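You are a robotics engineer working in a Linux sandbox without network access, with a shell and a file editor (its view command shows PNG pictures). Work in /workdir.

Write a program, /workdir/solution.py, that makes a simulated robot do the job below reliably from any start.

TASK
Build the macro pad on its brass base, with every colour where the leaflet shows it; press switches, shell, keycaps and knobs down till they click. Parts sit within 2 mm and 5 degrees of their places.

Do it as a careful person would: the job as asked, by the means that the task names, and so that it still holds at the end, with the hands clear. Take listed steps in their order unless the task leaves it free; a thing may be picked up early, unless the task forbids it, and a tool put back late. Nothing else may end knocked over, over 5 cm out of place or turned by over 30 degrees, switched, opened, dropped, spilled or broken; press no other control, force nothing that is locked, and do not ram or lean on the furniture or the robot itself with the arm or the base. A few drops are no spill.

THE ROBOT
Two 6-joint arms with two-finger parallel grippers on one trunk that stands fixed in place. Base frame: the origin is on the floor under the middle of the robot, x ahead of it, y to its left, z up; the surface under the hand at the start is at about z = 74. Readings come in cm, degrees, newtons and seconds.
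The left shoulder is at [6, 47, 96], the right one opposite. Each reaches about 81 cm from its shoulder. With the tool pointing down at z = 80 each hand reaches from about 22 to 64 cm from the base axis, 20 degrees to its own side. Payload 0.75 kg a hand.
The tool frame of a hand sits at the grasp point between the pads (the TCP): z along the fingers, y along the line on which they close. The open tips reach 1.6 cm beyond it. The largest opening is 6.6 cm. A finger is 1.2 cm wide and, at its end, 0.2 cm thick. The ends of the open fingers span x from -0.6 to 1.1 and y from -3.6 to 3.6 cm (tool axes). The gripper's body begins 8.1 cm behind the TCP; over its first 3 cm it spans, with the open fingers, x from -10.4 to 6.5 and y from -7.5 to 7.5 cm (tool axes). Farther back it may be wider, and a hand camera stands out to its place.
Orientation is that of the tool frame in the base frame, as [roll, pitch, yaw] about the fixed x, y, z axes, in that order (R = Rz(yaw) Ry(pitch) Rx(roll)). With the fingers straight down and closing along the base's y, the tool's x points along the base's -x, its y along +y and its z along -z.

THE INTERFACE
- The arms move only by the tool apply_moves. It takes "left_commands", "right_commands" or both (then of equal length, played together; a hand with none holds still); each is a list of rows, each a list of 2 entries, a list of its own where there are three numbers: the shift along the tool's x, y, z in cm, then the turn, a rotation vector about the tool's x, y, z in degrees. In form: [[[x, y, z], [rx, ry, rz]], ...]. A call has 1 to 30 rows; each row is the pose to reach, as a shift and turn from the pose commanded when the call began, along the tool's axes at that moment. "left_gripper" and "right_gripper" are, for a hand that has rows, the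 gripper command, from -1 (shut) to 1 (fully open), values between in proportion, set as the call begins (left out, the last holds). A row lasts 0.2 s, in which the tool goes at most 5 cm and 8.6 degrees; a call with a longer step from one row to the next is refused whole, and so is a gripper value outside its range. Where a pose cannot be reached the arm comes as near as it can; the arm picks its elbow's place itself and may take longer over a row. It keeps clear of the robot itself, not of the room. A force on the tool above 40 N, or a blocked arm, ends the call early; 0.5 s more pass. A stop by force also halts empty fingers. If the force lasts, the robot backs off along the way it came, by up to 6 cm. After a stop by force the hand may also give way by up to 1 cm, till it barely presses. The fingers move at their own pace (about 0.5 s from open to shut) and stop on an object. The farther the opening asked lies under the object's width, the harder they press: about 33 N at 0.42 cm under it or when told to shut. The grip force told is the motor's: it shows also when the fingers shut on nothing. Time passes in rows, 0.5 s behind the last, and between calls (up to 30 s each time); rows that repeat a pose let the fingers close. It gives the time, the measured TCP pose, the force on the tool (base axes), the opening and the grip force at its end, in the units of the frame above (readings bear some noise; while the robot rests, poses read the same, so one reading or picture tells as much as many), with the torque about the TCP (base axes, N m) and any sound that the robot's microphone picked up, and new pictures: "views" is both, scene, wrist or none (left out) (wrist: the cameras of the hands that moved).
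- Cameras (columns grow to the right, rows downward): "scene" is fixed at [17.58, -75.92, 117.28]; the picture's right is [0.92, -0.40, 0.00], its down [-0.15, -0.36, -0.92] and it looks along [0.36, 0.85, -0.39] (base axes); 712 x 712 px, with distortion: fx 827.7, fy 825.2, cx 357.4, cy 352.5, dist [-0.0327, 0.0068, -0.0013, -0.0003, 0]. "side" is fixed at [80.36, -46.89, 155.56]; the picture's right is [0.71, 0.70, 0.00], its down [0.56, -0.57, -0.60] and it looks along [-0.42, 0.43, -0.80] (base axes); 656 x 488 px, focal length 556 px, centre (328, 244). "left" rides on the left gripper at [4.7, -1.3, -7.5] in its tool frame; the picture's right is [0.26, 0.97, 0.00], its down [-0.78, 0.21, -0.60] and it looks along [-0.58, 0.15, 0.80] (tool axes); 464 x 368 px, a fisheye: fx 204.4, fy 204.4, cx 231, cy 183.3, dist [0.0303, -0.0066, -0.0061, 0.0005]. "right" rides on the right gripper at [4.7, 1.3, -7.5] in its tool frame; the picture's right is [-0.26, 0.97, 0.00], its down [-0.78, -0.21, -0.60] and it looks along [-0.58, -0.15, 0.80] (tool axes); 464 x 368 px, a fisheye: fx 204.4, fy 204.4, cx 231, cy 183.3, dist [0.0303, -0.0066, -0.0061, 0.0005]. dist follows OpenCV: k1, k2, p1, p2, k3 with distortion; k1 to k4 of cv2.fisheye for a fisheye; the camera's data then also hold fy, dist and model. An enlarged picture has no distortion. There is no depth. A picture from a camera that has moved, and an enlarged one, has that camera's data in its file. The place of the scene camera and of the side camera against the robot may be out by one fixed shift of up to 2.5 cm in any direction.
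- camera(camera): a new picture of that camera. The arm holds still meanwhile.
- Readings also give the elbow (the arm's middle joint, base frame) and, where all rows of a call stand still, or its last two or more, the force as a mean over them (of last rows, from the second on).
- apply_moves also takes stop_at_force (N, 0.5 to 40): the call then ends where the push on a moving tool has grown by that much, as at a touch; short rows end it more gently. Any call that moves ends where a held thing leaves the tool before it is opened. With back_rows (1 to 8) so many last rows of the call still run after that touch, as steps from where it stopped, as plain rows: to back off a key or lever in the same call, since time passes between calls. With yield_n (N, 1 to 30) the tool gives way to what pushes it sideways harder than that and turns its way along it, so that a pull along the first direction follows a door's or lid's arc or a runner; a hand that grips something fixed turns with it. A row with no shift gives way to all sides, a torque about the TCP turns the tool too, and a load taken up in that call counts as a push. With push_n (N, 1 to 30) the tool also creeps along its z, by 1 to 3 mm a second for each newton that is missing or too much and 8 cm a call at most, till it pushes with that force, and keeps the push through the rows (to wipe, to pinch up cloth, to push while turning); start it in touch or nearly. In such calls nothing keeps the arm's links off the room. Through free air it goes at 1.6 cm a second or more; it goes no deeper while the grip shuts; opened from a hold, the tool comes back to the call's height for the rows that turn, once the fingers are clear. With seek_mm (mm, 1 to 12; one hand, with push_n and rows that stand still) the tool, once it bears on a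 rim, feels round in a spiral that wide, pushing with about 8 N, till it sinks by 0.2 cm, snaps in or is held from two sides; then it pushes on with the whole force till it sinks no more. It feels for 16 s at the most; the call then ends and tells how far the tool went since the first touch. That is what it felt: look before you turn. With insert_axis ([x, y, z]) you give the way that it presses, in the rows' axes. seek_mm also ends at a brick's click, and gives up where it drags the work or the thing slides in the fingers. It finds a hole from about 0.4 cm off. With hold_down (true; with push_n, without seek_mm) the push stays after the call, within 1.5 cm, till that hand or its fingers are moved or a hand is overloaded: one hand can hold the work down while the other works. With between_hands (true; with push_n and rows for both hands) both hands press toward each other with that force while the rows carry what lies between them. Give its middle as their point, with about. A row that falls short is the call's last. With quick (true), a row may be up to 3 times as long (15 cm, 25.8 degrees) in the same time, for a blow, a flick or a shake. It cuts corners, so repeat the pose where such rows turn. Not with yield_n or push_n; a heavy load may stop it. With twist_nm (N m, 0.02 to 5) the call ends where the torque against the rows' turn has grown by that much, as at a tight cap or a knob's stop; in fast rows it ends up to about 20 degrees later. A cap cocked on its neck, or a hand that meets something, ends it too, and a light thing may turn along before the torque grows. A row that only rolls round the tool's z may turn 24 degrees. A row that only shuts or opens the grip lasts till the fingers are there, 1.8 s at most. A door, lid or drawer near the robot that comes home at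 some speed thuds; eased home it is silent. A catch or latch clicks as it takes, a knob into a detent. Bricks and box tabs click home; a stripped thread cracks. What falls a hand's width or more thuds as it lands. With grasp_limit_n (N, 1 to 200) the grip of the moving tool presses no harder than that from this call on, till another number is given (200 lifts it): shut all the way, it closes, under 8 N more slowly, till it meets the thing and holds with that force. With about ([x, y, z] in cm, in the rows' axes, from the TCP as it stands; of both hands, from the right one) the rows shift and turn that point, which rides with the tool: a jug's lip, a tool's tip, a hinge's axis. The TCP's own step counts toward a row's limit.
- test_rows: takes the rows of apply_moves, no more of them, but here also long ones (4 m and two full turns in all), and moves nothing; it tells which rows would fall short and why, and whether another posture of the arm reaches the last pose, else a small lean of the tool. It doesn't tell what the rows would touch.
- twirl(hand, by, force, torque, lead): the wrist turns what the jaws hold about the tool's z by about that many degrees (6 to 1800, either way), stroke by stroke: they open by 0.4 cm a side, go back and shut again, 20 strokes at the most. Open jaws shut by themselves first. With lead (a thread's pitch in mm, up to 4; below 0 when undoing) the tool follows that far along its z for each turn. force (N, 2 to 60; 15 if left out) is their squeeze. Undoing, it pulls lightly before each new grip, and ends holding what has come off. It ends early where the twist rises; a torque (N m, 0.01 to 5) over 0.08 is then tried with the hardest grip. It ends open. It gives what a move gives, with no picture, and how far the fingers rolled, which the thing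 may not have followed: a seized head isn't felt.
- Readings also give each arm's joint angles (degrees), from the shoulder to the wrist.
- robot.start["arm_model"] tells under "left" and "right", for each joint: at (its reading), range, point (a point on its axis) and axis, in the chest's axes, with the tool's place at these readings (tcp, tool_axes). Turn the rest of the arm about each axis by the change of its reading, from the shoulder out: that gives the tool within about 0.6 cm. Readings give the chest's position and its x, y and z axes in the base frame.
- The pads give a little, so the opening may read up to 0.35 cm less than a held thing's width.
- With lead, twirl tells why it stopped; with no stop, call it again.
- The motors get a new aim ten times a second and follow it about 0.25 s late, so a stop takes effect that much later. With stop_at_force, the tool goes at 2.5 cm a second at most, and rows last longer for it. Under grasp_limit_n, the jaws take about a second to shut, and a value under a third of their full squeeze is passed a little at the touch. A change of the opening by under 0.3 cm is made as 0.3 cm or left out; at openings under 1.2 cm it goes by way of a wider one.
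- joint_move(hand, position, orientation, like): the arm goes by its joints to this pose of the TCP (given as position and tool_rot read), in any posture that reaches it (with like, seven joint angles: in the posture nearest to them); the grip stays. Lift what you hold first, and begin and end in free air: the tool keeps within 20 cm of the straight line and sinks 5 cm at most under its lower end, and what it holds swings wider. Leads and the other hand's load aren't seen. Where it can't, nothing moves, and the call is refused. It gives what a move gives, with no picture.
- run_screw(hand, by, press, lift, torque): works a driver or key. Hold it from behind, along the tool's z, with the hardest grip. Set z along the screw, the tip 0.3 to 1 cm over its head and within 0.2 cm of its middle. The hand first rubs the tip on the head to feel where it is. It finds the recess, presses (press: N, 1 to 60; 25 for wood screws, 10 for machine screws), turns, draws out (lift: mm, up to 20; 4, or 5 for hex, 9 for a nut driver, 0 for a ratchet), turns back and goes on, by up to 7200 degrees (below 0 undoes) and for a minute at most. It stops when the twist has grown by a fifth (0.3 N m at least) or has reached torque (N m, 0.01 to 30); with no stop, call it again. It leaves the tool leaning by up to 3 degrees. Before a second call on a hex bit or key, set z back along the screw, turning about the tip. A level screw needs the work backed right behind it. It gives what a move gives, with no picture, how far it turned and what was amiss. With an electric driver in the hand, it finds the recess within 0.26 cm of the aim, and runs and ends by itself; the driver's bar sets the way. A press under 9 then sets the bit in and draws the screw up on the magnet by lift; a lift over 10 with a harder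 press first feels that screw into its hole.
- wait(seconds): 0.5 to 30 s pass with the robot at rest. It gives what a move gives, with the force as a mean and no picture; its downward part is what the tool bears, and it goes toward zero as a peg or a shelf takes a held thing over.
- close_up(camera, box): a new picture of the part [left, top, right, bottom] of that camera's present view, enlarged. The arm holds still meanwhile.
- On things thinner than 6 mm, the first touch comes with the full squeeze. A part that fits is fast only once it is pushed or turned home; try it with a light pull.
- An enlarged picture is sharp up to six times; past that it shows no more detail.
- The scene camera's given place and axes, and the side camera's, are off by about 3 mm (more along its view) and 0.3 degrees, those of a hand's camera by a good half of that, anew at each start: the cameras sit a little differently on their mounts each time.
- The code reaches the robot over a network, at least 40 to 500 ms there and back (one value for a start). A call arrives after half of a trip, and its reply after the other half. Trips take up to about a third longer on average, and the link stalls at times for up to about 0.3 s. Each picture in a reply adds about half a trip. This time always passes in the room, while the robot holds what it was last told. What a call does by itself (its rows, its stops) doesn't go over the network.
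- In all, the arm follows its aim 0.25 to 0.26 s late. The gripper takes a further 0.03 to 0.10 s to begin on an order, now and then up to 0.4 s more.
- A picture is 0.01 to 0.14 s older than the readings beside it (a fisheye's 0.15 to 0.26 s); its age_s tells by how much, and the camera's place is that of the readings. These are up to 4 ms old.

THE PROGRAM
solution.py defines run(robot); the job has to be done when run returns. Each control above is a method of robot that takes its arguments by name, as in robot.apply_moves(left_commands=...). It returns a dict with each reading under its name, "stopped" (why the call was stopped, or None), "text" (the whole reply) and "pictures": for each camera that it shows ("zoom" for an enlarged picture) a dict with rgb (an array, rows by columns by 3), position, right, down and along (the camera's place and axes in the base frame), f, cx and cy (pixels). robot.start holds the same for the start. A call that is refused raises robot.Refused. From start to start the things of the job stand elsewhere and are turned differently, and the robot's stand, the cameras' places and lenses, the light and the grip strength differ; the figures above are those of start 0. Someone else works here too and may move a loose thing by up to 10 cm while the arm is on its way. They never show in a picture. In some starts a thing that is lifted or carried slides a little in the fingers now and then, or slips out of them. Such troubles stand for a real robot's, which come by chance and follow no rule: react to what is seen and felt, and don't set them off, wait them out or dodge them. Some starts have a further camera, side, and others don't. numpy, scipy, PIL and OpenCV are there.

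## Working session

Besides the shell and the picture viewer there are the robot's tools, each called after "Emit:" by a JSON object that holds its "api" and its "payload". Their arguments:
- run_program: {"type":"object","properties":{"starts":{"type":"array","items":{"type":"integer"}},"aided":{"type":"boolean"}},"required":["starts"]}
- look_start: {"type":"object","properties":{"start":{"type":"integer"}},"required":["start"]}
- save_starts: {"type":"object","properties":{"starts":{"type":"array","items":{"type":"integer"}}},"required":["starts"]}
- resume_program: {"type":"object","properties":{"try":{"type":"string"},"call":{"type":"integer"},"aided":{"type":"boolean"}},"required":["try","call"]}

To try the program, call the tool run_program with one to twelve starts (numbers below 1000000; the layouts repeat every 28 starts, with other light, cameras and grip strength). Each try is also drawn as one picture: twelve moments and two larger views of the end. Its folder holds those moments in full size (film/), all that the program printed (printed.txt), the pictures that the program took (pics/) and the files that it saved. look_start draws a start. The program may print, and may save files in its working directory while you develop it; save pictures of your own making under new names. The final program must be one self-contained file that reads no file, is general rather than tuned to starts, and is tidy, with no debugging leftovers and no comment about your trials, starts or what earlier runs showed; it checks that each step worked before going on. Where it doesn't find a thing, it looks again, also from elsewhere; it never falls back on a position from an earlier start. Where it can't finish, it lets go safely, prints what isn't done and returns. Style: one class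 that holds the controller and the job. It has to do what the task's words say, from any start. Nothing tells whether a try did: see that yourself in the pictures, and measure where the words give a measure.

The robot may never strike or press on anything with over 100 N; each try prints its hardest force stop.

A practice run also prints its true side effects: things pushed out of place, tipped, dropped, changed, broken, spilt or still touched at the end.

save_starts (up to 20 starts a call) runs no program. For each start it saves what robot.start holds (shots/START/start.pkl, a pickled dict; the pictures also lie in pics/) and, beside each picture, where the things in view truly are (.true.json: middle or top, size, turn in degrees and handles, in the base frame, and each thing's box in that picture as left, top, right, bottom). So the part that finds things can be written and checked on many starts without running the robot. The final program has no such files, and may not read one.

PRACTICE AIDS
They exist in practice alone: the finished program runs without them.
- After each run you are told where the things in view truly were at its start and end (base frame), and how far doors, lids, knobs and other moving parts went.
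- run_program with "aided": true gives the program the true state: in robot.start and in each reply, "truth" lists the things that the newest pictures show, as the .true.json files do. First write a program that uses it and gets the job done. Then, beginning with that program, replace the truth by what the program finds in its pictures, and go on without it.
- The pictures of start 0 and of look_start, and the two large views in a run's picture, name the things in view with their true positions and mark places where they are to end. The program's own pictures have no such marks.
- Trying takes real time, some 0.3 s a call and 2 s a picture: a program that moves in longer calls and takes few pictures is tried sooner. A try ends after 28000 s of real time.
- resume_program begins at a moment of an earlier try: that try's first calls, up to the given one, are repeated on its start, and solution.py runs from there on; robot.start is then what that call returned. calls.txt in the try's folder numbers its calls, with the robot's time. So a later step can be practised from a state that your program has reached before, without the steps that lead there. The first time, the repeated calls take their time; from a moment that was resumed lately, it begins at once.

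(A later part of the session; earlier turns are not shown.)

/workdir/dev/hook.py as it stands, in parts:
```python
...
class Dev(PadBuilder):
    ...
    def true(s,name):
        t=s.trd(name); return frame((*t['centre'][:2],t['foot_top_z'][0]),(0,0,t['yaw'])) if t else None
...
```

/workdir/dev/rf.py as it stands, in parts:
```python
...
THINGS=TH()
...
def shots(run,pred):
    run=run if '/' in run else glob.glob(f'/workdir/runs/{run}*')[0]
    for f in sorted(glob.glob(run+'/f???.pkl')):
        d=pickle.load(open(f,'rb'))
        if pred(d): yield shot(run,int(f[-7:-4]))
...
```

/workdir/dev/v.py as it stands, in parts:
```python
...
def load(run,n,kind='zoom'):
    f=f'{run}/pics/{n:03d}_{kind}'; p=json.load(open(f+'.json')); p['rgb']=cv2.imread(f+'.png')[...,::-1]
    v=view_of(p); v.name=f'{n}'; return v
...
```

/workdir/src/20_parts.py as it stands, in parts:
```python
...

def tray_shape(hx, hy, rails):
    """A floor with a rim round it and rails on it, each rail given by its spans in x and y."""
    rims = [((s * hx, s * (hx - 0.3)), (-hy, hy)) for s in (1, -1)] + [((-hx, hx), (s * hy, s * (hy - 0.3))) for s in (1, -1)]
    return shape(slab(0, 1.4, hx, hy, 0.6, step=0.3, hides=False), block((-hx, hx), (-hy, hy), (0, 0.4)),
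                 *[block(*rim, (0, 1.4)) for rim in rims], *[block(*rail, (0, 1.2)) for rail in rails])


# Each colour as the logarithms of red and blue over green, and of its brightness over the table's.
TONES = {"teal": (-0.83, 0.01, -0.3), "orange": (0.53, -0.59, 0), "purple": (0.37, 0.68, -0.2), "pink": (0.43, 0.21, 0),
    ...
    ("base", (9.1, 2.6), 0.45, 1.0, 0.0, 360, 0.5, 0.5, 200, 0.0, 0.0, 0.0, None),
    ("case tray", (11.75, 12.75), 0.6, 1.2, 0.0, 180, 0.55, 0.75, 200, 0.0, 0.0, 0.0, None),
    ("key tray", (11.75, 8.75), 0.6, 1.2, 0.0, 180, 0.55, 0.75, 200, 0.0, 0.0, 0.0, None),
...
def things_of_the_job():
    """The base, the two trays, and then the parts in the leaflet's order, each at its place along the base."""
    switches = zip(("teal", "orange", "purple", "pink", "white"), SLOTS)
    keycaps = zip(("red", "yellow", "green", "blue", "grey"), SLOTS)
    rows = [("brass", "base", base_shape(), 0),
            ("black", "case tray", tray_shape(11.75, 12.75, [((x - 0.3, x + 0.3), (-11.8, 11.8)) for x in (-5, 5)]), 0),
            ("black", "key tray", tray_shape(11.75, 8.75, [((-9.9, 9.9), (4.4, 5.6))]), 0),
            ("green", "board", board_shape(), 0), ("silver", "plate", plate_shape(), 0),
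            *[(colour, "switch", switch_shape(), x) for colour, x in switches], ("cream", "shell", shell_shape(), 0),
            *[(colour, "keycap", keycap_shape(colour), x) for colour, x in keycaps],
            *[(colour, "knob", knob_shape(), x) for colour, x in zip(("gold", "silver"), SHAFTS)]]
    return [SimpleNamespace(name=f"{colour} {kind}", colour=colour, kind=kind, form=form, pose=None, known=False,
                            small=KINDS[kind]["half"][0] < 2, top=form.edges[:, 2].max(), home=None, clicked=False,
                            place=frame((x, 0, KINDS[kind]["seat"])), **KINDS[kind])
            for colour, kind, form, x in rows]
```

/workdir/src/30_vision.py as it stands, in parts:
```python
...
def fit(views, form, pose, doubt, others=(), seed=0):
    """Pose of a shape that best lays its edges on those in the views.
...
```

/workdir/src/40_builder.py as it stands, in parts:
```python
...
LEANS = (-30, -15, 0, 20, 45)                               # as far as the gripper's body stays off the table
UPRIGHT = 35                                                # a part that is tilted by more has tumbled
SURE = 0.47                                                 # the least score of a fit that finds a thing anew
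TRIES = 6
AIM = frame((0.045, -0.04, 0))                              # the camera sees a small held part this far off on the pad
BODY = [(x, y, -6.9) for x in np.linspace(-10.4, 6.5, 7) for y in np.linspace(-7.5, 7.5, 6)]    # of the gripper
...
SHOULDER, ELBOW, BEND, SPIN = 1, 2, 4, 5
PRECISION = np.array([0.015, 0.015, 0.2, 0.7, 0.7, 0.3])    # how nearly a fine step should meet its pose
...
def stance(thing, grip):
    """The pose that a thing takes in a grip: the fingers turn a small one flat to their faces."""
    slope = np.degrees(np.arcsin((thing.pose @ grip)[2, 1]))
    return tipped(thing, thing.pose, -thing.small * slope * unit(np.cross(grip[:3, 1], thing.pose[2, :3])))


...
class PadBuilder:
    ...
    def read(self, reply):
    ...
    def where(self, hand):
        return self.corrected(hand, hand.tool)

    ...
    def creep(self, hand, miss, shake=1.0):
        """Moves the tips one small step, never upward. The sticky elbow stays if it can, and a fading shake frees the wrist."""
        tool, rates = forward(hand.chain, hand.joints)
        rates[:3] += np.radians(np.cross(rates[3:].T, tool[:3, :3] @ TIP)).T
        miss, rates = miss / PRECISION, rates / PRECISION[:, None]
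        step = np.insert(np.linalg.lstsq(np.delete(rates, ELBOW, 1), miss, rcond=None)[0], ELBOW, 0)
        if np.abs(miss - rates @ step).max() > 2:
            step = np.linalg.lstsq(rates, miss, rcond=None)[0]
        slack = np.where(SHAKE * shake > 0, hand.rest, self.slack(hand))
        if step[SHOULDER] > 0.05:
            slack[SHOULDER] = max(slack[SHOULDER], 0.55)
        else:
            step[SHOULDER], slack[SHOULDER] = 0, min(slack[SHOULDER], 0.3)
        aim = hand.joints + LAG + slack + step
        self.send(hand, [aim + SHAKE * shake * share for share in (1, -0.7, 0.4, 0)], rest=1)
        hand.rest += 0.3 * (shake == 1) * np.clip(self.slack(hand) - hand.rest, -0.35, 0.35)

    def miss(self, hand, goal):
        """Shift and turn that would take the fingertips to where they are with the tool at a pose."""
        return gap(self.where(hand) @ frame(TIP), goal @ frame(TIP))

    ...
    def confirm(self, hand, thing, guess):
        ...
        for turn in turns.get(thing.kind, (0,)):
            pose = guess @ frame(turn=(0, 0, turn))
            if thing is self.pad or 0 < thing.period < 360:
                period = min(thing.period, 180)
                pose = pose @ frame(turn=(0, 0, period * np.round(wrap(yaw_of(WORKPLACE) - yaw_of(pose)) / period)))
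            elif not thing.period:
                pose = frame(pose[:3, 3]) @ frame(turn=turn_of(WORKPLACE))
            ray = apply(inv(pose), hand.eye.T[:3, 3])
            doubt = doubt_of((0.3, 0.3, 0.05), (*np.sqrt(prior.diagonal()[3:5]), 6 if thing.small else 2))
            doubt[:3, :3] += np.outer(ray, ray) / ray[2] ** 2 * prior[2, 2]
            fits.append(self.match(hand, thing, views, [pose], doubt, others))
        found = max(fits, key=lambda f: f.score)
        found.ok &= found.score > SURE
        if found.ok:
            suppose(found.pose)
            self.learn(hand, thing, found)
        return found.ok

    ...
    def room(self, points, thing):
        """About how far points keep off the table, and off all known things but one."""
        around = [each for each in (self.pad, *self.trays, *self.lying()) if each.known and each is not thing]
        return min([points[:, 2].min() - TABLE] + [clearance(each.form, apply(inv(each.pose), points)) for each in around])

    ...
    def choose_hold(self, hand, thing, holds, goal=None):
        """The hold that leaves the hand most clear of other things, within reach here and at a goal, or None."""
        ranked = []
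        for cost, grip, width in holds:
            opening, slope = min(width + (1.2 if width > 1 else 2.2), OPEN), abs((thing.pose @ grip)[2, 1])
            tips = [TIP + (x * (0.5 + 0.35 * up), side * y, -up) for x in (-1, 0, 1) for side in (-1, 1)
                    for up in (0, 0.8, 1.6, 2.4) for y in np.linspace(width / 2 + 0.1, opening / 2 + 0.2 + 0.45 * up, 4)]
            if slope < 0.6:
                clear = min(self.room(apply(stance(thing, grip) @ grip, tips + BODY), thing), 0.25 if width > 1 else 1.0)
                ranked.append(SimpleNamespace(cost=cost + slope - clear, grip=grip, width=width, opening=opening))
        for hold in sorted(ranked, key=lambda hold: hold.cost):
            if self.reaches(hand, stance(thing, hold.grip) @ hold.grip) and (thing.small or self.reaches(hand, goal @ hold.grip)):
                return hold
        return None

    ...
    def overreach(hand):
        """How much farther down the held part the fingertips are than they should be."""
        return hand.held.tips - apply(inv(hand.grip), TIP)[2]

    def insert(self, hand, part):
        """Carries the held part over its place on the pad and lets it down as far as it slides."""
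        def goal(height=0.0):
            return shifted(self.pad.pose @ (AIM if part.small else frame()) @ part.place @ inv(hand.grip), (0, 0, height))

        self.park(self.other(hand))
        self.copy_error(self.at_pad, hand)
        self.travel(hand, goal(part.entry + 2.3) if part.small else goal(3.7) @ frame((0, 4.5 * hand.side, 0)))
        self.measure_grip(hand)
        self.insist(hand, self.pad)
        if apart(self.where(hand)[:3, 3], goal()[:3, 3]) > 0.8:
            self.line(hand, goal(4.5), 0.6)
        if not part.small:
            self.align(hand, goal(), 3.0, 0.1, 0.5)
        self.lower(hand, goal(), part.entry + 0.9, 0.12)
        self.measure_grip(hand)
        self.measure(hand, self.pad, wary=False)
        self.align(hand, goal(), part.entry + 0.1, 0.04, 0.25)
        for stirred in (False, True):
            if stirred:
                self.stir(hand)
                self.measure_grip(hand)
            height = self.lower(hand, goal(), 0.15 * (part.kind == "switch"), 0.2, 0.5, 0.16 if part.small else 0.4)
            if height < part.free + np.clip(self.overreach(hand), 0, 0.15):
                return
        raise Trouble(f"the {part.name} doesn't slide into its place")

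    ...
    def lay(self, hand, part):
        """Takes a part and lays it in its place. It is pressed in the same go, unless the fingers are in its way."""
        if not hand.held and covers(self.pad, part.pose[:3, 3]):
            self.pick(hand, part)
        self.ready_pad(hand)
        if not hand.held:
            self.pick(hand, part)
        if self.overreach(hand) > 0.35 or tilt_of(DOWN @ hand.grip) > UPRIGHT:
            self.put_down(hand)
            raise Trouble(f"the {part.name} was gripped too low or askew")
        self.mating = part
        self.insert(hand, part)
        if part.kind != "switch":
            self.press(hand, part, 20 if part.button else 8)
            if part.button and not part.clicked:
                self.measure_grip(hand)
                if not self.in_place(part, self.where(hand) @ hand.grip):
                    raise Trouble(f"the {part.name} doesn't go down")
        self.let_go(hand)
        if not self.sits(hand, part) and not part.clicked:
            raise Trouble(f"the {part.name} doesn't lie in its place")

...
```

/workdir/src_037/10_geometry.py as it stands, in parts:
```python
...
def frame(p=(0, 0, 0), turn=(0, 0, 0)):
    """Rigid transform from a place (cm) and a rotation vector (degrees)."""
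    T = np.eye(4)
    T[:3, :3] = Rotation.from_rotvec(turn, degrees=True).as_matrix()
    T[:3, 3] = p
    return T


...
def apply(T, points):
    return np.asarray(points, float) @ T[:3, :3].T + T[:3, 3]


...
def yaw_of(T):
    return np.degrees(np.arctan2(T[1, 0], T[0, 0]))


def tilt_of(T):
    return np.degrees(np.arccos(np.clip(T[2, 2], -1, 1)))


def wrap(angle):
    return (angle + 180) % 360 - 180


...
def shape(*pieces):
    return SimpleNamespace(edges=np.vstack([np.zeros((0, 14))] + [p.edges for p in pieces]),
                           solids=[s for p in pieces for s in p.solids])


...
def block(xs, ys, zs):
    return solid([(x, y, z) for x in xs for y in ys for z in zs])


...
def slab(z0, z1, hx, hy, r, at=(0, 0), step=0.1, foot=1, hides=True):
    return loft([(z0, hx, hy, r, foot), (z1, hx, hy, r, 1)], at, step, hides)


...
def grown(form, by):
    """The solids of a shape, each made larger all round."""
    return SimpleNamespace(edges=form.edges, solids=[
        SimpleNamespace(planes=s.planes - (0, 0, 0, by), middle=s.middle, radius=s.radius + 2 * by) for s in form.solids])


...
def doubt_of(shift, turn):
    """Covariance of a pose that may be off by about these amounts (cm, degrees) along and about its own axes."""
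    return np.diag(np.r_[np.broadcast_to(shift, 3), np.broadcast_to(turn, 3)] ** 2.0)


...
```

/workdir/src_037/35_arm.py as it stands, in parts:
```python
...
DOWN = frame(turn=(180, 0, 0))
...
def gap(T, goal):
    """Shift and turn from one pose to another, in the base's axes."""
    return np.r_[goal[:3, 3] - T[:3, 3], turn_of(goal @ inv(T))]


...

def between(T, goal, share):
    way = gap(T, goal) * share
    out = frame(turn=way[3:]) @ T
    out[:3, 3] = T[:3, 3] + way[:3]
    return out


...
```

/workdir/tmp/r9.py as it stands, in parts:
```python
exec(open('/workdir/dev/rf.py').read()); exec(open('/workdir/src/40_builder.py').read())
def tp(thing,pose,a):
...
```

```bash
cd /workdir; python3 - <<'E'
p='src/40_builder.py'; s=open(p).read()
def rep(a,b):
    global s
    assert s.count(a)==1,(s.count(a),a); s=s.replace(a,b)
rep('''        miss, rates = miss / PRECISION, rates / PRECISION[:, None]
        step = np.insert(np.linalg.lstsq(np.delete(rates, ELBOW, 1), miss, rcond=None)[0], ELBOW, 0)
        if np.abs(miss - rates @ step).max() > 2:
            step = np.linalg.lstsq(rates, miss, rcond=None)[0]
''','''        miss, rates = miss / PRECISION, rates / PRECISION[:, None]
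        step = step_without(ELBOW, rates, miss)
        if np.abs(miss - rates @ step).max() > 2:
            step = np.linalg.lstsq(rates, miss, rcond=None)[0]
        if step[SHOULDER] < -0.1:
            step = step_without(SHOULDER, rates, miss)
''')
rep('''UPRIGHT = 35                                                # a part that is tilted by more has tumbled''','''UPRIGHT = 45                                                # a part that is tilted by more has tumbled''')
rep('''tilt_of(DOWN @ hand.grip) > UPRIGHT:''','''tilt_of(DOWN @ hand.grip) > 25:''')
rep('''AIM = frame((0.045, -0.04, 0))                              # the camera sees a small held part this far off on the pad''','''AIM = frame((0.08, -0.05, 0))                               # nearer the shoulder, as a small part slides outward on a rim''')
rep('''            if height < part.free + np.clip(self.overreach(hand), 0, 0.15):
''','''            aside = np.hypot(*gap(self.where(hand) @ hand.grip, self.pad.pose @ part.place)[:2])
            if height < part.free + np.clip(self.overreach(hand), 0, 0.15) and aside < 0.24:
''')
rep('''        ranked = []
        for cost, grip, width in holds:''','''        sunk = thing.small * min(self.room(apply(thing.pose, thing.form.edges[::5, :3]), thing), 0)
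        ranked = []
        for cost, grip, width in holds:''')
rep('''                clear = min(self.room(apply(stance(thing, grip) @ grip, tips + BODY), thing), 0.25 if width > 1 else 1.0)
''','''                points = apply(stance(thing, grip) @ grip, tips + BODY) - (0, 0, sunk)
                clear = min(self.room(points, thing), 0.25 if width > 1 else 1.0)
''')
open(p,'w').write(s)
p='src/35_arm.py'; s=open(p).read()
rep('''def between(T''','''def step_without(joint, rates, miss):
    """The step of all joints but one that best makes up a miss."""
    return np.insert(np.linalg.lstsq(np.delete(rates, joint, 1), miss, rcond=None)[0], joint, 0)


def between(T''')
open(p,'w').write(s)
E
./lg.sh 037_start189 47 135 "err |measure_grip" | cut -c1-150 | head -70
```

```text
[47] lower 2 (np.float64(2.4), 0.2) [-0.08 0.04 2.28 0.14 0.02 -0.14] [-1.6 1.6 2.4] 6.6
[49] v25 measure brass base [48.96 -0.25 74.05 -0.02 0.17 -88.88] d [-0.01 -0.01 0.04 -0.01 0.17 -0.01] 0.69 e575 0.1s 
err [-0.04 -0.24 0.01 1.12] tilt 0.0/0 hand [-0.12 -0.03 -0.21 -0.75 1.58 0.37]
[53] lower 4 (0, 0.08) [-0.04 -0.05 0. 0.07 -0.02 0.05] [-4.2 3.9 0.5] 6.6
grip 5.18 [1.1 -0.8 5.]
[57] > let_go left
[62] v26 measure brass base [28.21 -2.79 73.98 0.01 0.09 -87.37] d [0.04 -0.02 -0.02 0.01 0.09 0.47] 0.71 e470 0.1s 
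[62] v27 measure brass base [28.21 -2.79 73.98 0.01 0.12 -87.38] d [0. -0. -0. -0.01 0.03 -0.] 0.71 e472 0.9s 
err [-0.22 -0.28 -0. 0.3] tilt 0.0/0 hand [-0.12 -0.01 -0.2 -0.68 1.53 0.04]
[66] v28 measure brass base [27.99 -2.93 73.79 -0.45 0.31 -87.71] d [-0.19 -0.15 -0.2 -0.45 0.31 -0.01] 0.69 e545 0.1s 
[66] v29 measure brass base [27.99 -2.93 73.79 -0.52 0.45 -87.71] d [-0. -0. -0.01 -0.06 0.14 0.] 0.69 e550 0.7s 
err [-0.24 -0.28 -0. -0.52] tilt 0.0/0 hand [-0.02 0.04 -0.01 -0.23 1.82 -0.77]
[70] v30 measure brass base [28.16 -2.8 74.05 0.15 0. -88.61] d [0. -0.02 0.05 0.14 0. -0.08] 0.66 e536 0.1s 
[70] v31 measure brass base [28.16 -2.8 74.06 0.16 -0.04 -88.59] d [0. -0. 0.01 0.02 -0.05 0.01] 0.66 e536 0.8s 
err [-0.24 -0.28 -0. -0.53] tilt 0.0/0 hand [-0.02 0.07 -0.06 -0.27 1.72 -0.71]
[70] > seize left green board hold [1.5 0. 0.05 0. 0. 180.] cost -0.07
[74] v32 measure green board [54.99 26.44 75.39 0.32 -0.15 -90.18] d [0.11 0.46 0.07 1.35 -0.07 -0.14] 0.78 e415 0.1s 
[74] v33 measure green board [54.99 26.44 75.39 0.36 -0.15 -90.18] d [-0. -0. 0. 0.04 0.01 -0.] 0.77 e414 0.6s 
err [-0.03 -0.18 0.15 -0.06] tilt 0.3/0 hand [-0.02 0.01 -0.08 -0.83 1.54 -0.6]
[78] lower 4 (np.float64(3.25), 0.2) [-0.05 -0. 3.31 -0. 0.23 0.17] [-0.6 0.3 1.5] 5.38
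[80] v34 measure green board [54.96 26.32 75.34 -0.31 -0.06 -90.09] d [-0.01 0. -0.01 -0.02 0.02 -0.03] 0.75 e434 0.1s 
err [-0.03 -0.18 0.14 -0.07] tilt 0.3/0 hand [-0.02 0.01 -0.07 -0.82 1.56 -0.59]
[84] lower 4 (0, 0.08) [0.03 -0.01 -0.03 0.31 0.61 -0.02] [-0.3 -0.3 1.5] 5.38
MOVED 85 green pad board [55.0, 26.5, 76.4] -90.0 -> [53.5, 26.6, 76.4] -92.0 tilt 0 [75.2, 77.6]
[85] TROUBLE in seize: the grip on the green board missed
[85] > recover
== assemble green board: call 88 t 115
[88] > assemble green board
[88] > lies_ready left green board
[88] > look_out left [54.97 26.32 74.]
[92] v35 confirm green board [53.41 26.2 75.39 -2.23 -0.82 88.15] d [-0.04 0.13 0.19 -2.22 -0.83 -0.23] 0.60 e145 0.1s 
[92] v36 confirm green board [53.39 26.15 75.45 -0.93 -0.21 -91.61] d [-0.06 0.08 0.25 -0.93 -0.21 -0.01] 0.85 e247 0.0s 
err [-0.22 -0.43 0.23 -0.61] tilt 0.9/0 hand [-0.02 0.01 -0.09 -0.78 1.59 -0.59]
[92] > ready_pad left
[92] > seize left green board hold [0. 0. -0.3 0. 0. 180.] cost -0.25
[96] v37 measure green board [53.57 26.43 75.32 -0.21 -0.12 -91.56] d [0.19 0.26 -0.11 0.67 0.08 0.05] 0.79 e437 0.2s 
[96] v38 measure green board [53.57 26.42 75.32 -0.18 -0.09 -91.56] d [-0. -0. -0. 0.03 0.03 0.] 0.79 e437 0.9s 
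err [-0.04 -0.18 0.21 -0.41] tilt 0.4/0 hand [-0.04 -0. -0.01 -0.66 1.41 -0.44]
[99] lower 3 (np.float64(3.25), 0.2) [-0.09 -0.02 3.21 0.03 -0.01 0.08] [-2.2 0.7 1.] 5.4
[101] v39 measure green board [53.57 26.43 75.42 -0.24 -0.27 -91.45] d [0.01 0.01 0.01 -0.04 0.06 -0.04] 0.77 e468 0.1s 
err [-0.02 -0.16 0.2 -0.42] tilt 0.4/0 hand [-0.04 -0. -0.02 -0.55 1.39 -0.42]
[106] lower 5 (0, 0.08) [0.05 0.01 0.04 -0.05 0.04 0.1] [-2.6 1.3 0.4] 5.4
grip 4.08 [-0.1 1.1 4.6]
[110] v40 measure_grip green board [53.44 26.54 77.68 0.23 0.43 -91.54] d [0.07 0.03 -0.01 0.05 0.08 -0.21] 0.73 e347 0.1s 
[110] > insert left green board
[114] v41 measure_grip green board [32.66 -2.29 78.26 2.84 0.59 -88.32] d [0. 0. -0.2 2.15 0.2 -0.09] 0.79 e383 0.1s 
[116] v42 measure brass base [28.18 -2.78 74.03 0.28 0.32 -88.43] d [0.02 0.01 0.03 0.28 0.32 0.] 0.67 e232 0.1s 
[116] v43 measure brass base [28.18 -2.78 74.02 0.24 0.47 -88.42] d [-0. -0. -0. -0.04 0.15 0.02] 0.68 e237 0.8s 
err [-0.24 -0.29 -0. -0.4] tilt 0.0/0 hand [-0.02 0.06 -0.06 -0.26 1.65 -0.58]
[121] lower 4 (3.0, 0.1) [-0. -0.04 2.98 0.18 0.02 -0.12] [0. 0.3 0.5] 4.08
[124] lower 3 (1.8, 0.12) [0.04 0.05 1.84 0.58 0.13 0.07] [-1.6 3.5 -0.1] 4.08
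[126] v44 measure_grip green board [28.2 -2.72 77.34 0.6 0.09 -88.37] d [-0. -0. 0. 0.02 -0.04 -0.04] 0.79 e397 0.1s 
[126] v45 measure brass base [28.16 -2.79 74. 0. 0. -88.4] d [0. 0. 0. 0. 0. 0.] 0.00 e0 0.0s NO
[132] lower 6 (1.0, 0.04) [0.04 0.05 0.53 0.49 0.09 -0.17] [-1.3 3.5 -0.3] 4.08
```

```bash
cd /workdir; grep -n "TROUBLE" runs/037_start189/log.txt runs/037_start190/log.txt runs/037_start202/log.txt| cut -c1-150 | grep -i tray; for r in 189 190; do n=$(grep -n "TROUBLE.*tray" runs/037_start$r/log.txt | head -1 | cut -d: -f1); sed -n "$((n-14)),$((n+26))p" runs/037_start$r/log.txt | sed 's/  */ /g' | grep -v "confirm.*\(board\|shell\|plate\)" | cut -c1-150; echo; done
```

```text
runs/037_start189/log.txt:132:        [161] TROUBLE in seize: the grip on the black case tray missed
runs/037_start190/log.txt:118:        [147] TROUBLE in seize: the fingers don't get round the black case tray
runs/037_start190/log.txt:141:        [170] TROUBLE in seize: the grip on the black case tray missed
runs/037_start202/log.txt:678:        [817] TROUBLE in seize: the fingers don't get round the black key tray
 err [-0.23 -0.26 0. -0.39] tilt 0.4/0 hand [-0.05 0.08 -0.09 -0.11 1.38 -0.53]
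 SITS True [0. 0. 0. 0.] 0
== assemble silver plate: call 149 t 194
[149] > assemble silver plate
 [149] > lies_ready left silver plate
 [149] > ready_pad left
 [149] > haul black case tray
 [149] > drag left black case tray
 [149] > seize left black case tray hold [ 5. 4. 0.75 0. 0. -90. ] cost -0.38
 [153] v49 measure black case tray [ 56.2 25.7 73.79 0.17 -0.31 179.8 ] d [-1.34 0.5 -0.2 0.17 -0.31 -0.48] 0.56 e41 0.2s 
 [153] v50 measure black case tray [ 56.26 27.16 73.67 0.61 -0.63 -179.85] d [ 0.06 1.46 -0.11 0.44 -0.32 0.36] 0.90 e74 0.1s 
 err [ 1.54 0.13 -0.01 269.63] tilt 0.0/0 hand [ 0.03 -0.06 0.03 -0.52 1.08 -1.14]
 [156] lower 2 (np.float64(1.25), 0.2) [ 0.03 -0.01 1.29 0.06 -0.1 0.14] [-1.8 1.7 0.6] 2.78
 [160] lower 4 (0, 0.08) [ 0.02 -0.01 -0.03 -0.04 -0.1 -0.16] [-1.7 1.2 1.2] 2.78
 [161] TROUBLE in seize: the grip on the black case tray missed
[161] > recover
== assemble silver plate: call 164 t 221
[164] > assemble silver plate
 [164] > lies_ready left silver plate
 [164] > look_out left [62.99 26.29 74. ]
 err [ 0.04 -0.49 0.34 -0.57] tilt 1.0/0 hand [ 0.04 -0.06 -0.03 -0.46 1.2 -1.15]
 [167] > ready_pad left
 [167] > look_out left [56.51 26.66 74. ]
 [171] v53 confirm black case tray [ 55.13 25.85 73.83 -0.3 -0.46 -90.66] d [-0.33 -0.11 -0.17 -0.29 -0.46 -0.87] 0.87 e186 0.1s 
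 [171] v54 confirm black case tray [ 55.26 25.13 73.58 -3.21 -2.18 177.72] d [-0.19 -0.83 -0.42 -3.16 -2.25 -2.55] 0.66 e147 0.0s 
 err [ 0.05 -0.62 -0. -0.65] tilt 0.0/0 hand [ 0.04 -0.06 0.05 -0.45 1.4 -1.15]
 [171] > haul black case tray
 [171] > look_out left [55.05 25.88 74. ]
 err [-0.08 -0.37 0.34 -0.73] tilt 0.5/0 hand [ 0.04 -0.06 0.01 -0.41 1.36 -1.15]
 [175] > drag left black case tray
 [175] > seize left black case tray hold [ 5. 0. 0.75 0. 0. -90. ] cost -0.65
 [178] v57 measure black case tray [ 55. 26.09 73.99 -0.46 -0.26 -90.57] d [-0.07 0.2 -0.01 -0.46 -0.26 0.09] 0.87 e129 0.1s 
 [178] v58 measure black case tray [ 55. 26.09 73.99 -0.48 -0.26 -90.56] d [-0. 0. -0. -0.02 -0.01 0.01] 0.87 e129 0.1s 
 err [ 0.01 -0.44 -0. -0.63] tilt 0.0/0 hand [ 0.04 -0.07 0.01 -0.27 1.53 -1.18]
 [181] lower 2 (np.float64(1.25), 0.2) [-0.01 0.05 1.18 -0.13 0.08 -0.05] [-3.1 0.8 0.8] 2.76
 [185] lower 4 (0, 0.08) [ 0. -0.03 0.01 -0.13 -0.22 0.14] [-2.1 1.9 0.2] 2.76
 grip 0.56 [ 0.3 -0.6 0.9]

 SITS True [0. 0. 0. 0.] 0
== assemble silver plate: call 137 t 236
[137] > assemble silver plate
 [137] > lies_ready left silver plate
 [137] > ready_pad left
 [137] > haul black case tray
 [137] > drag left black case tray
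 [137] > seize left black case tray hold [ 5. -9. 0.75 0. 0. -90. ] cost 0.59
 [141] v44 measure black case tray [ 59.02 32.05 74.28 -0.66 -0.32 177.4 ] d [-0.15 -0.53 0.28 -0.66 -0.32 -0.11] 0.69 e96 0.1s 
 [141] v45 measure black case tray [ 59.04 32.05 74.27 -0.66 -0.2 177.42] d [ 0.02 -0.01 -0.01 -0. 0.12 0.01] 0.69 e99 0.2s 
 err [ -0.62 -0.94 -0. 268.36] tilt 0.0/0 hand [ 0.46 0.02 -0.59 3.46 3.01 -4.78]
 MOVED 144 cream pad shell [51.6, 33.4, 76.0] -91.0 -> [51.5, 33.5, 76.6] -93.0 tilt 6 [74.8, 78.3]
 [145] lower 3 (np.float64(1.25), 0.2) [-0.07 0.02 1.22 -0.01 0.2 -0.16] [-0.9 0.1 2.8] 2.79
 [147] lower 2 (0, 0.08) [ 0.2 0.03 1.09 -0.22 -0.3 0.05] [-4.7 1. 12.6] 2.81
 [147] TROUBLE in seize: the fingers don't get round the black case tray
[147] > recover
 MOVED 150 cream pad shell [51.6, 33.7, 77.1] -92.0 -> [51.7, 33.8, 76.0] -90.0 tilt 0 [75.2, 76.8]
== assemble silver plate: call 150 t 267
[150] > assemble silver plate
 [150] > lies_ready left silver plate
 [150] > look_out left [68.08 32.41 74. ]
 err [ 0.14 -0.31 -0.1 -3.91] tilt 0.4/0 hand [ 0.46 0.02 -0.58 3.49 3. -4.78]
 [153] > ready_pad left
 [153] > haul black case tray
 [153] > look_out left [59.08 32.26 74. ]
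 err [ 0. -0.05 -0.03 -1.82] tilt 0.3/0 hand [ 0.46 0.02 -0.57 3.5 3.02 -4.78]
 [157] > drag left black case tray
 [157] > seize left black case tray hold [ 5. -7. 0.75 0. 0. -90. ] cost 0.52
 [160] v50 measure black case tray [ 59.12 32.1 74.16 0.4 0.53 177.29] d [ 0.04 -0.16 0.16 0.4 0.54 -0.08] 0.67 e101 0.1s 
 [160] v51 measure black case tray [ 59.16 32.09 74.2 0.52 1.06 177.32] d [ 0.04 -0.01 0.04 0.12 0.53 0.04] 0.68 e102 0.1s 
 err [ -0.59 -1.03 0. 268.31] tilt 0.0/0 hand [ 0.45 0.05 -0.64 3.49 2.86 -4.77]
 [164] lower 3 (np.float64(1.25), 0.2) [ 0.01 -0.02 1.16 0.1 0.17 -0.11] [-2.5 0.1 0.4] 2.79
 [169] lower 5 (0, 0.08) [-0.05 0.01 -0.12 -0.09 0.17 0.1 ] [ 4. -0.1 -0.4] 2.79
 [170] TROUBLE in seize: the grip on the black case tray missed
[170] > recover
== assemble silver plate: call 173 t 312
[173] > assemble silver plate
```

```bash
cd /workdir; for r in runs/03[57]*; do echo -n "${r: -3} "; grep "confirm black case" $r/log.txt | head -4 | sed -E 's/.*(v[0-9]+) confirm black case tray \[.* +(-?[0-9.]+) *\] d .*\] ([0-9.]+) (e[0-9]+).*/\1 \2 \3 \4 |/' | tr '\n' ' '; echo; done; python3 - <<'E'
import json,glob
for s in range(28):
    o={}
    for f in glob.glob(f'/workdir/shots/{s}/pics/*.true.json'):
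        d=json.load(open(f)); d=d if isinstance(d,list) else d.get('things',d)
        for t in d:
            if 'tray' in t['name']: o[t['name'][6:9]]=t['yaw']
    print(s,o,end='; ')
E
```

```text
197 v12 -88.27 0.88 e219 | v13 -178.33 0.63 e126 | 
199 v8 -3.33 0.61 e137 | v9 -93.33 0.45 e63 | 
200 v8 -95.7 0.33 e17 | [25] v9 confirm black case tray [74.43 25.73 73.85 -0.15  0.02 -5.05] d [ 0.18  0.68 -0.15 -0.15  0.02 -0.63] 0.24 e-2 0.2s NO v10 -93.46 0.85 e336 | v11 -3.62 0.71 e243 | 
202 v8 -91.06 0.87 e240 | v9 178.97 0.54 e112 | 
204 v8 -86.09 0.86 e172 | v9 -175.89 0.71 e122 | 
205 v8 -87.32 0.77 e244 | v9 -177.35 0.61 e152 | 
207 v8 -89.41 0.89 e244 | v9 -179.38 0.66 e165 | 
209 v8 -89.96 0.78 e228 | v9 178.66 0.28 e13 | 
214 v26 -90.42 0.81 e108 | v27 -0.38 0.73 e93 | 
220 v8 -87.71 0.86 e132 | v9 -179.4 0.51 e54 | 
221 v8 -85.87 0.88 e239 | v9 -175.9 0.56 e111 | 
222 v8 -89.91 0.88 e244 | v9 179.97 0.62 e95 | 
183 v8 -92.22 0.89 e224 | v9 -2.2 0.72 e134 | 
184 v8 -87.94 0.87 e189 | v9 -177.9 0.84 e174 | 
185 v8 -87.77 0.87 e192 | v9 -177.49 0.65 e131 | 
188 v8 -93.84 0.85 e208 | v9 -4.02 0.61 e124 | 
189 v8 -89.44 0.71 e217 | v9 -179.22 0.72 e209 | v53 -90.66 0.87 e186 | v54 177.72 0.66 e147 | 
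190 v8 -177.74 0.75 e158 | v9 -88.51 0.63 e103 | v54 -4.03 0.73 e185 | v55 -93.78 0.81 e224 | 
202 v8 -91.09 0.87 e238 | v9 178.96 0.63 e147 | 
209 v8 -89.86 0.65 e167 | v9 178.61 0.28 e12 | 
0 {'key': -90.0}; 1 {}; 2 {}; 3 {'key': -94.0}; 4 {'key': -89.0}; 5 {}; 6 {}; 7 {}; 8 {'key': -92.0}; 9 {'key': -90.0}; 10 {}; 11 {}; 12 {}; 13 {}; 14 {'key': -92.0}; 15 {}; 16 {}; 17 {}; 18 {}; 19 {'key': -90.0}; 20 {'key': -90.0}; 21 {}; 22 {}; 23 {}; 24 {}; 25 {}; 26 {'key': -92.0}; 27 {}; 
```

```bash
cd /workdir; python3 - <<'E'
import cv2,numpy as np
ims=[cv2.imread(f'/workdir/runs/{r}/v{n:03d}_m.jpg') for r,n in (('037_start189',8),('037_start190',9),('035_start199',9))]
w=max(i.shape[1] for i in ims); o=np.vstack([np.pad(i,((0,0),(0,w-i.shape[1]),(0,0))) for i in ims]); cv2.imwrite('/workdir/tmp/a.png',o); print(o.shape)
E
```

```text
(1392, 928, 3)
```

View /workdir/tmp/a.png

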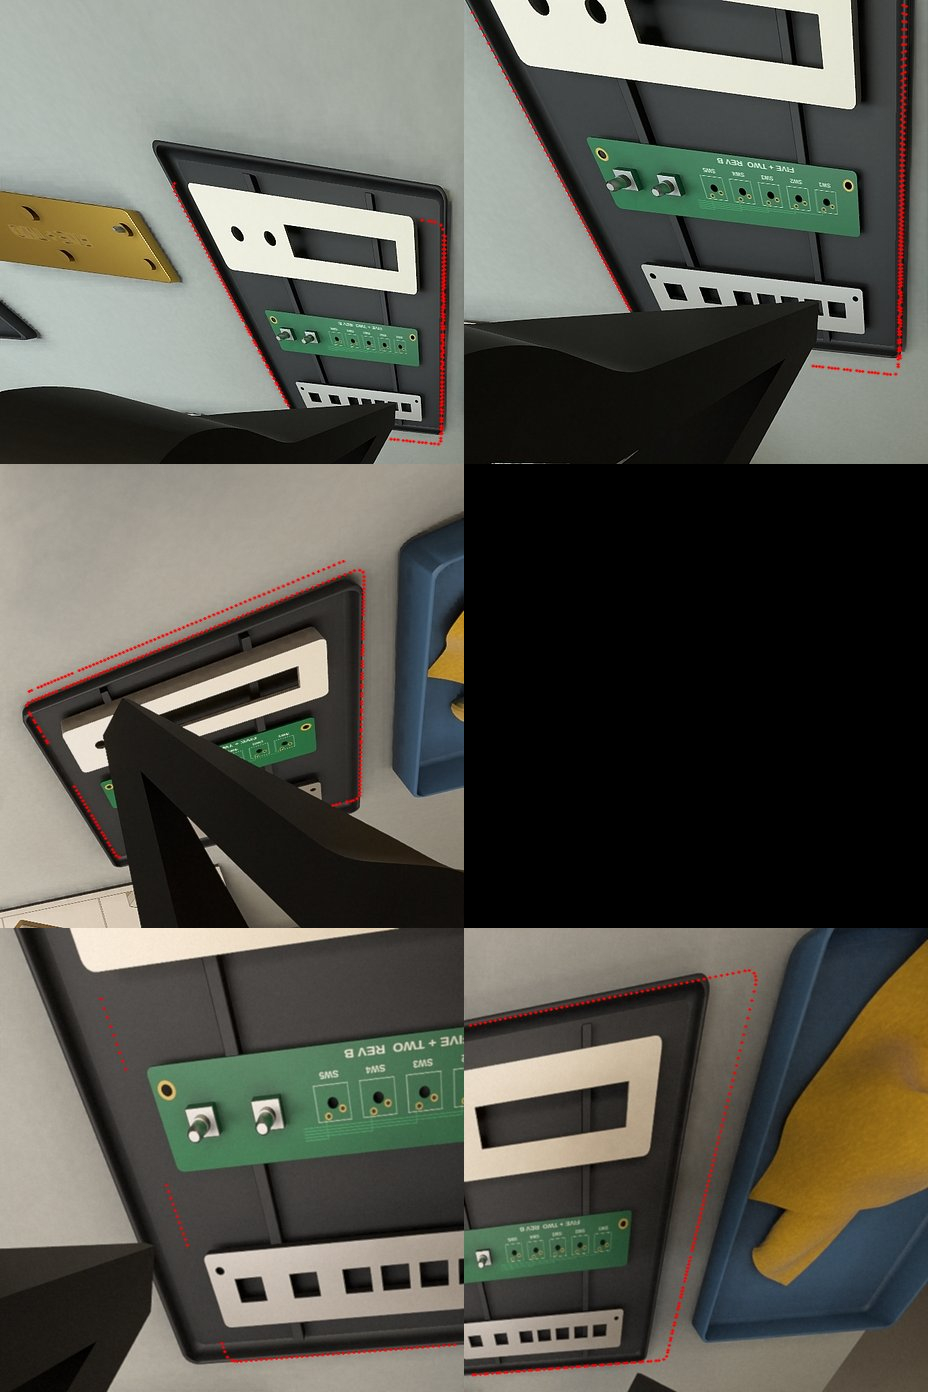

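```bash
cd /workdir; cat > tmp/t9.py <<'E'
exec(open('/workdir/dev/rf.py').read())
T=THINGS['black case tray']
railed=shape(T.form,*[slab(0.4,1.2,0.275,11.8,0.01,(x,0),step=0.3,foot=0,hides=False) for x in (-5,5)])
for run in sorted(glob.glob('/workdir/runs/03[57]*')):
    ds=list(shots(run,lambda d:d['ctx']=='confirm' and 'case' in d['name']))
    for a,b in zip(ds[::2],ds[1::2]):
        if max(a.found.score,b.found.score)<.4: continue
        raw=pickle.load(open(f'{run}/f{a.n:03d}.pkl','rb'))['others']
        others=a.others[:1]+[(grown(slab(0,.9,8.8,2.3,.3),.5),p) for p in raw[1:]]
        if abs(abs(wrap(yaw_of(a.pose)))-90)>45: a,b=b,a
        out=run[-3:]
        for form,extra in ((T.form,0),(T.form,1.),(railed,1.),(railed,1.5)):
            fs=[max([fit(d.views,form,d.pose,d.doubt+doubt_of((extra,extra,0),0),others,s) for s in (0,21,22)],key=lambda f:f.evidence) for d in (a,b)]
            out+=f' | {fs[0].score:.2f} {fs[1].score:.2f}'+(' !' if fs[0].score<fs[1].score+.05 else '  ')
        print(out,flush=True)
E
python3 -W ignore tmp/t9.py
```

```text
197 | 0.88 0.56   | 0.88 0.72   | 0.81 0.30   | 0.81 0.34  
199 | 0.46 0.61 ! | 0.86 0.71   | 0.82 0.41   | 0.82 0.41  
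200 | 0.86 0.71   | 0.85 0.66   | 0.83 0.56   | 0.83 0.56  
202 | 0.86 0.58   | 0.86 0.75   | 0.78 0.13   | 0.78 0.35  
204 | 0.85 0.70   | 0.85 0.70   | 0.81 0.44   | 0.81 0.44  
205 | 0.73 0.60   | 0.73 0.62   | 0.70 0.40   | 0.70 0.40  
207 | 0.88 0.61   | 0.88 0.76   | 0.83 0.18   | 0.83 0.40  
209 | 0.66 0.32   | 0.79 0.52   | 0.65 0.36   | 0.64 0.52  
214 | 0.81 0.73   | 0.83 0.74   | 0.73 0.39   | 0.73 0.17  
220 | 0.87 0.20   | 0.87 0.75   | 0.78 0.22   | 0.78 0.37  
221 | 0.88 0.63   | 0.88 0.75   | 0.78 0.45   | 0.78 0.51  
222 | 0.88 0.61   | 0.88 0.76   | 0.78 0.51   | 0.78 0.52  
183 | 0.88 0.72   | 0.88 0.73   | 0.85 0.61   | 0.85 0.61  
184 | 0.87 0.84 ! | 0.87 0.71   | 0.83 0.55   | 0.83 0.59  
185 | 0.87 0.64   | 0.87 0.69   | 0.84 0.58   | 0.84 0.58  
188 | 0.81 0.60   | 0.81 0.64   | 0.81 0.42   | 0.81 0.42  
189 | 0.70 0.72 ! | 0.82 0.73   | 0.73 0.48   | 0.73 0.51  
189 | 0.86 0.65   | 0.89 0.65   | 0.64 0.30   | 0.64 0.42  
190 | 0.63 0.75 ! | 0.88 0.75   | 0.86 0.62   | 0.86 0.62  
190 | 0.82 0.73   | 0.89 0.73   | 0.66 0.45   | 0.66 0.49  
202 | 0.86 0.56   | 0.86 0.76   | 0.78 0.13   | 0.78 0.35  
209 | 0.80 0.34   | 0.81 0.57   | 0.65 0.37   | 0.68 0.66 !
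```

```bash
cd /workdir; python3 - <<'E'
def rep(a,b):
    global s
    assert s.count(a)==1,(s.count(a),a); s=s.replace(a,b)
p='src/20_parts.py'; s=open(p).read()
old=s[s.index("def tray_shape"):s.index("# Each colour as")]
rep(old,'''def tray_shape(hx, hy, *rails):
    """A floor with a rim round it and rails on it."""
    rims = [block((s * hx, s * (hx - 0.3)), (-hy, hy), (0, 1.4)) for s in (1, -1)]
    rims += [block((-hx, hx), (s * hy, s * (hy - 0.3)), (0, 1.4)) for s in (1, -1)]
    return shape(slab(0, 1.4, hx, hy, 0.6, step=0.3, hides=False), block((-hx, hx), (-hy, hy), (0, 0.4)), *rims, *rails)


''')
rep('''tray_shape(11.75, 12.75, [((x - 0.3, x + 0.3), (-11.8, 11.8)) for x in (-5, 5)]), 0),''','''tray_shape(11.75, 12.75, *rails), 0),''')
rep('''tray_shape(11.75, 8.75, [((-9.9, 9.9), (4.4, 5.6))]), 0),''','''tray_shape(11.75, 8.75, block((-9.9, 9.9), (4.4, 5.6), (0, 1.2))), 0),''')
rep('''    rows = [("brass"''','''    rails = [slab(0.4, 1.2, 0.275, 11.8, 0.01, (x, 0), step=0.3, foot=0) for x in (-5, 5)]
    rows = [("brass"''')
rep('''("case tray", (11.75, 12.75), 0.6, 1.2, 0.0, 180, 0.55,''','''("case tray", (11.75, 12.75), 0.6, 1.2, 0.0, 180, 0.5,''')
open(p,'w').write(s)
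p='src/40_builder.py'; s=open(p).read()
rep('''            doubt = doubt_of((0.3, 0.3, 0.05), (*np.sqrt(prior.diagonal()[3:5]), 6 if thing.small else 2))
''','''            aside = 1.0 if thing in self.trays else 0.3
            doubt = doubt_of((aside, aside, 0.05), (*np.sqrt(prior.diagonal()[3:5]), 6 if thing.small else 2))
''')
open(p,'w').write(s)
E
./build.sh dev/hook.py tmp/full.py; rm -rf src_043; cp -r src src_043
```

```text
(no output)
```

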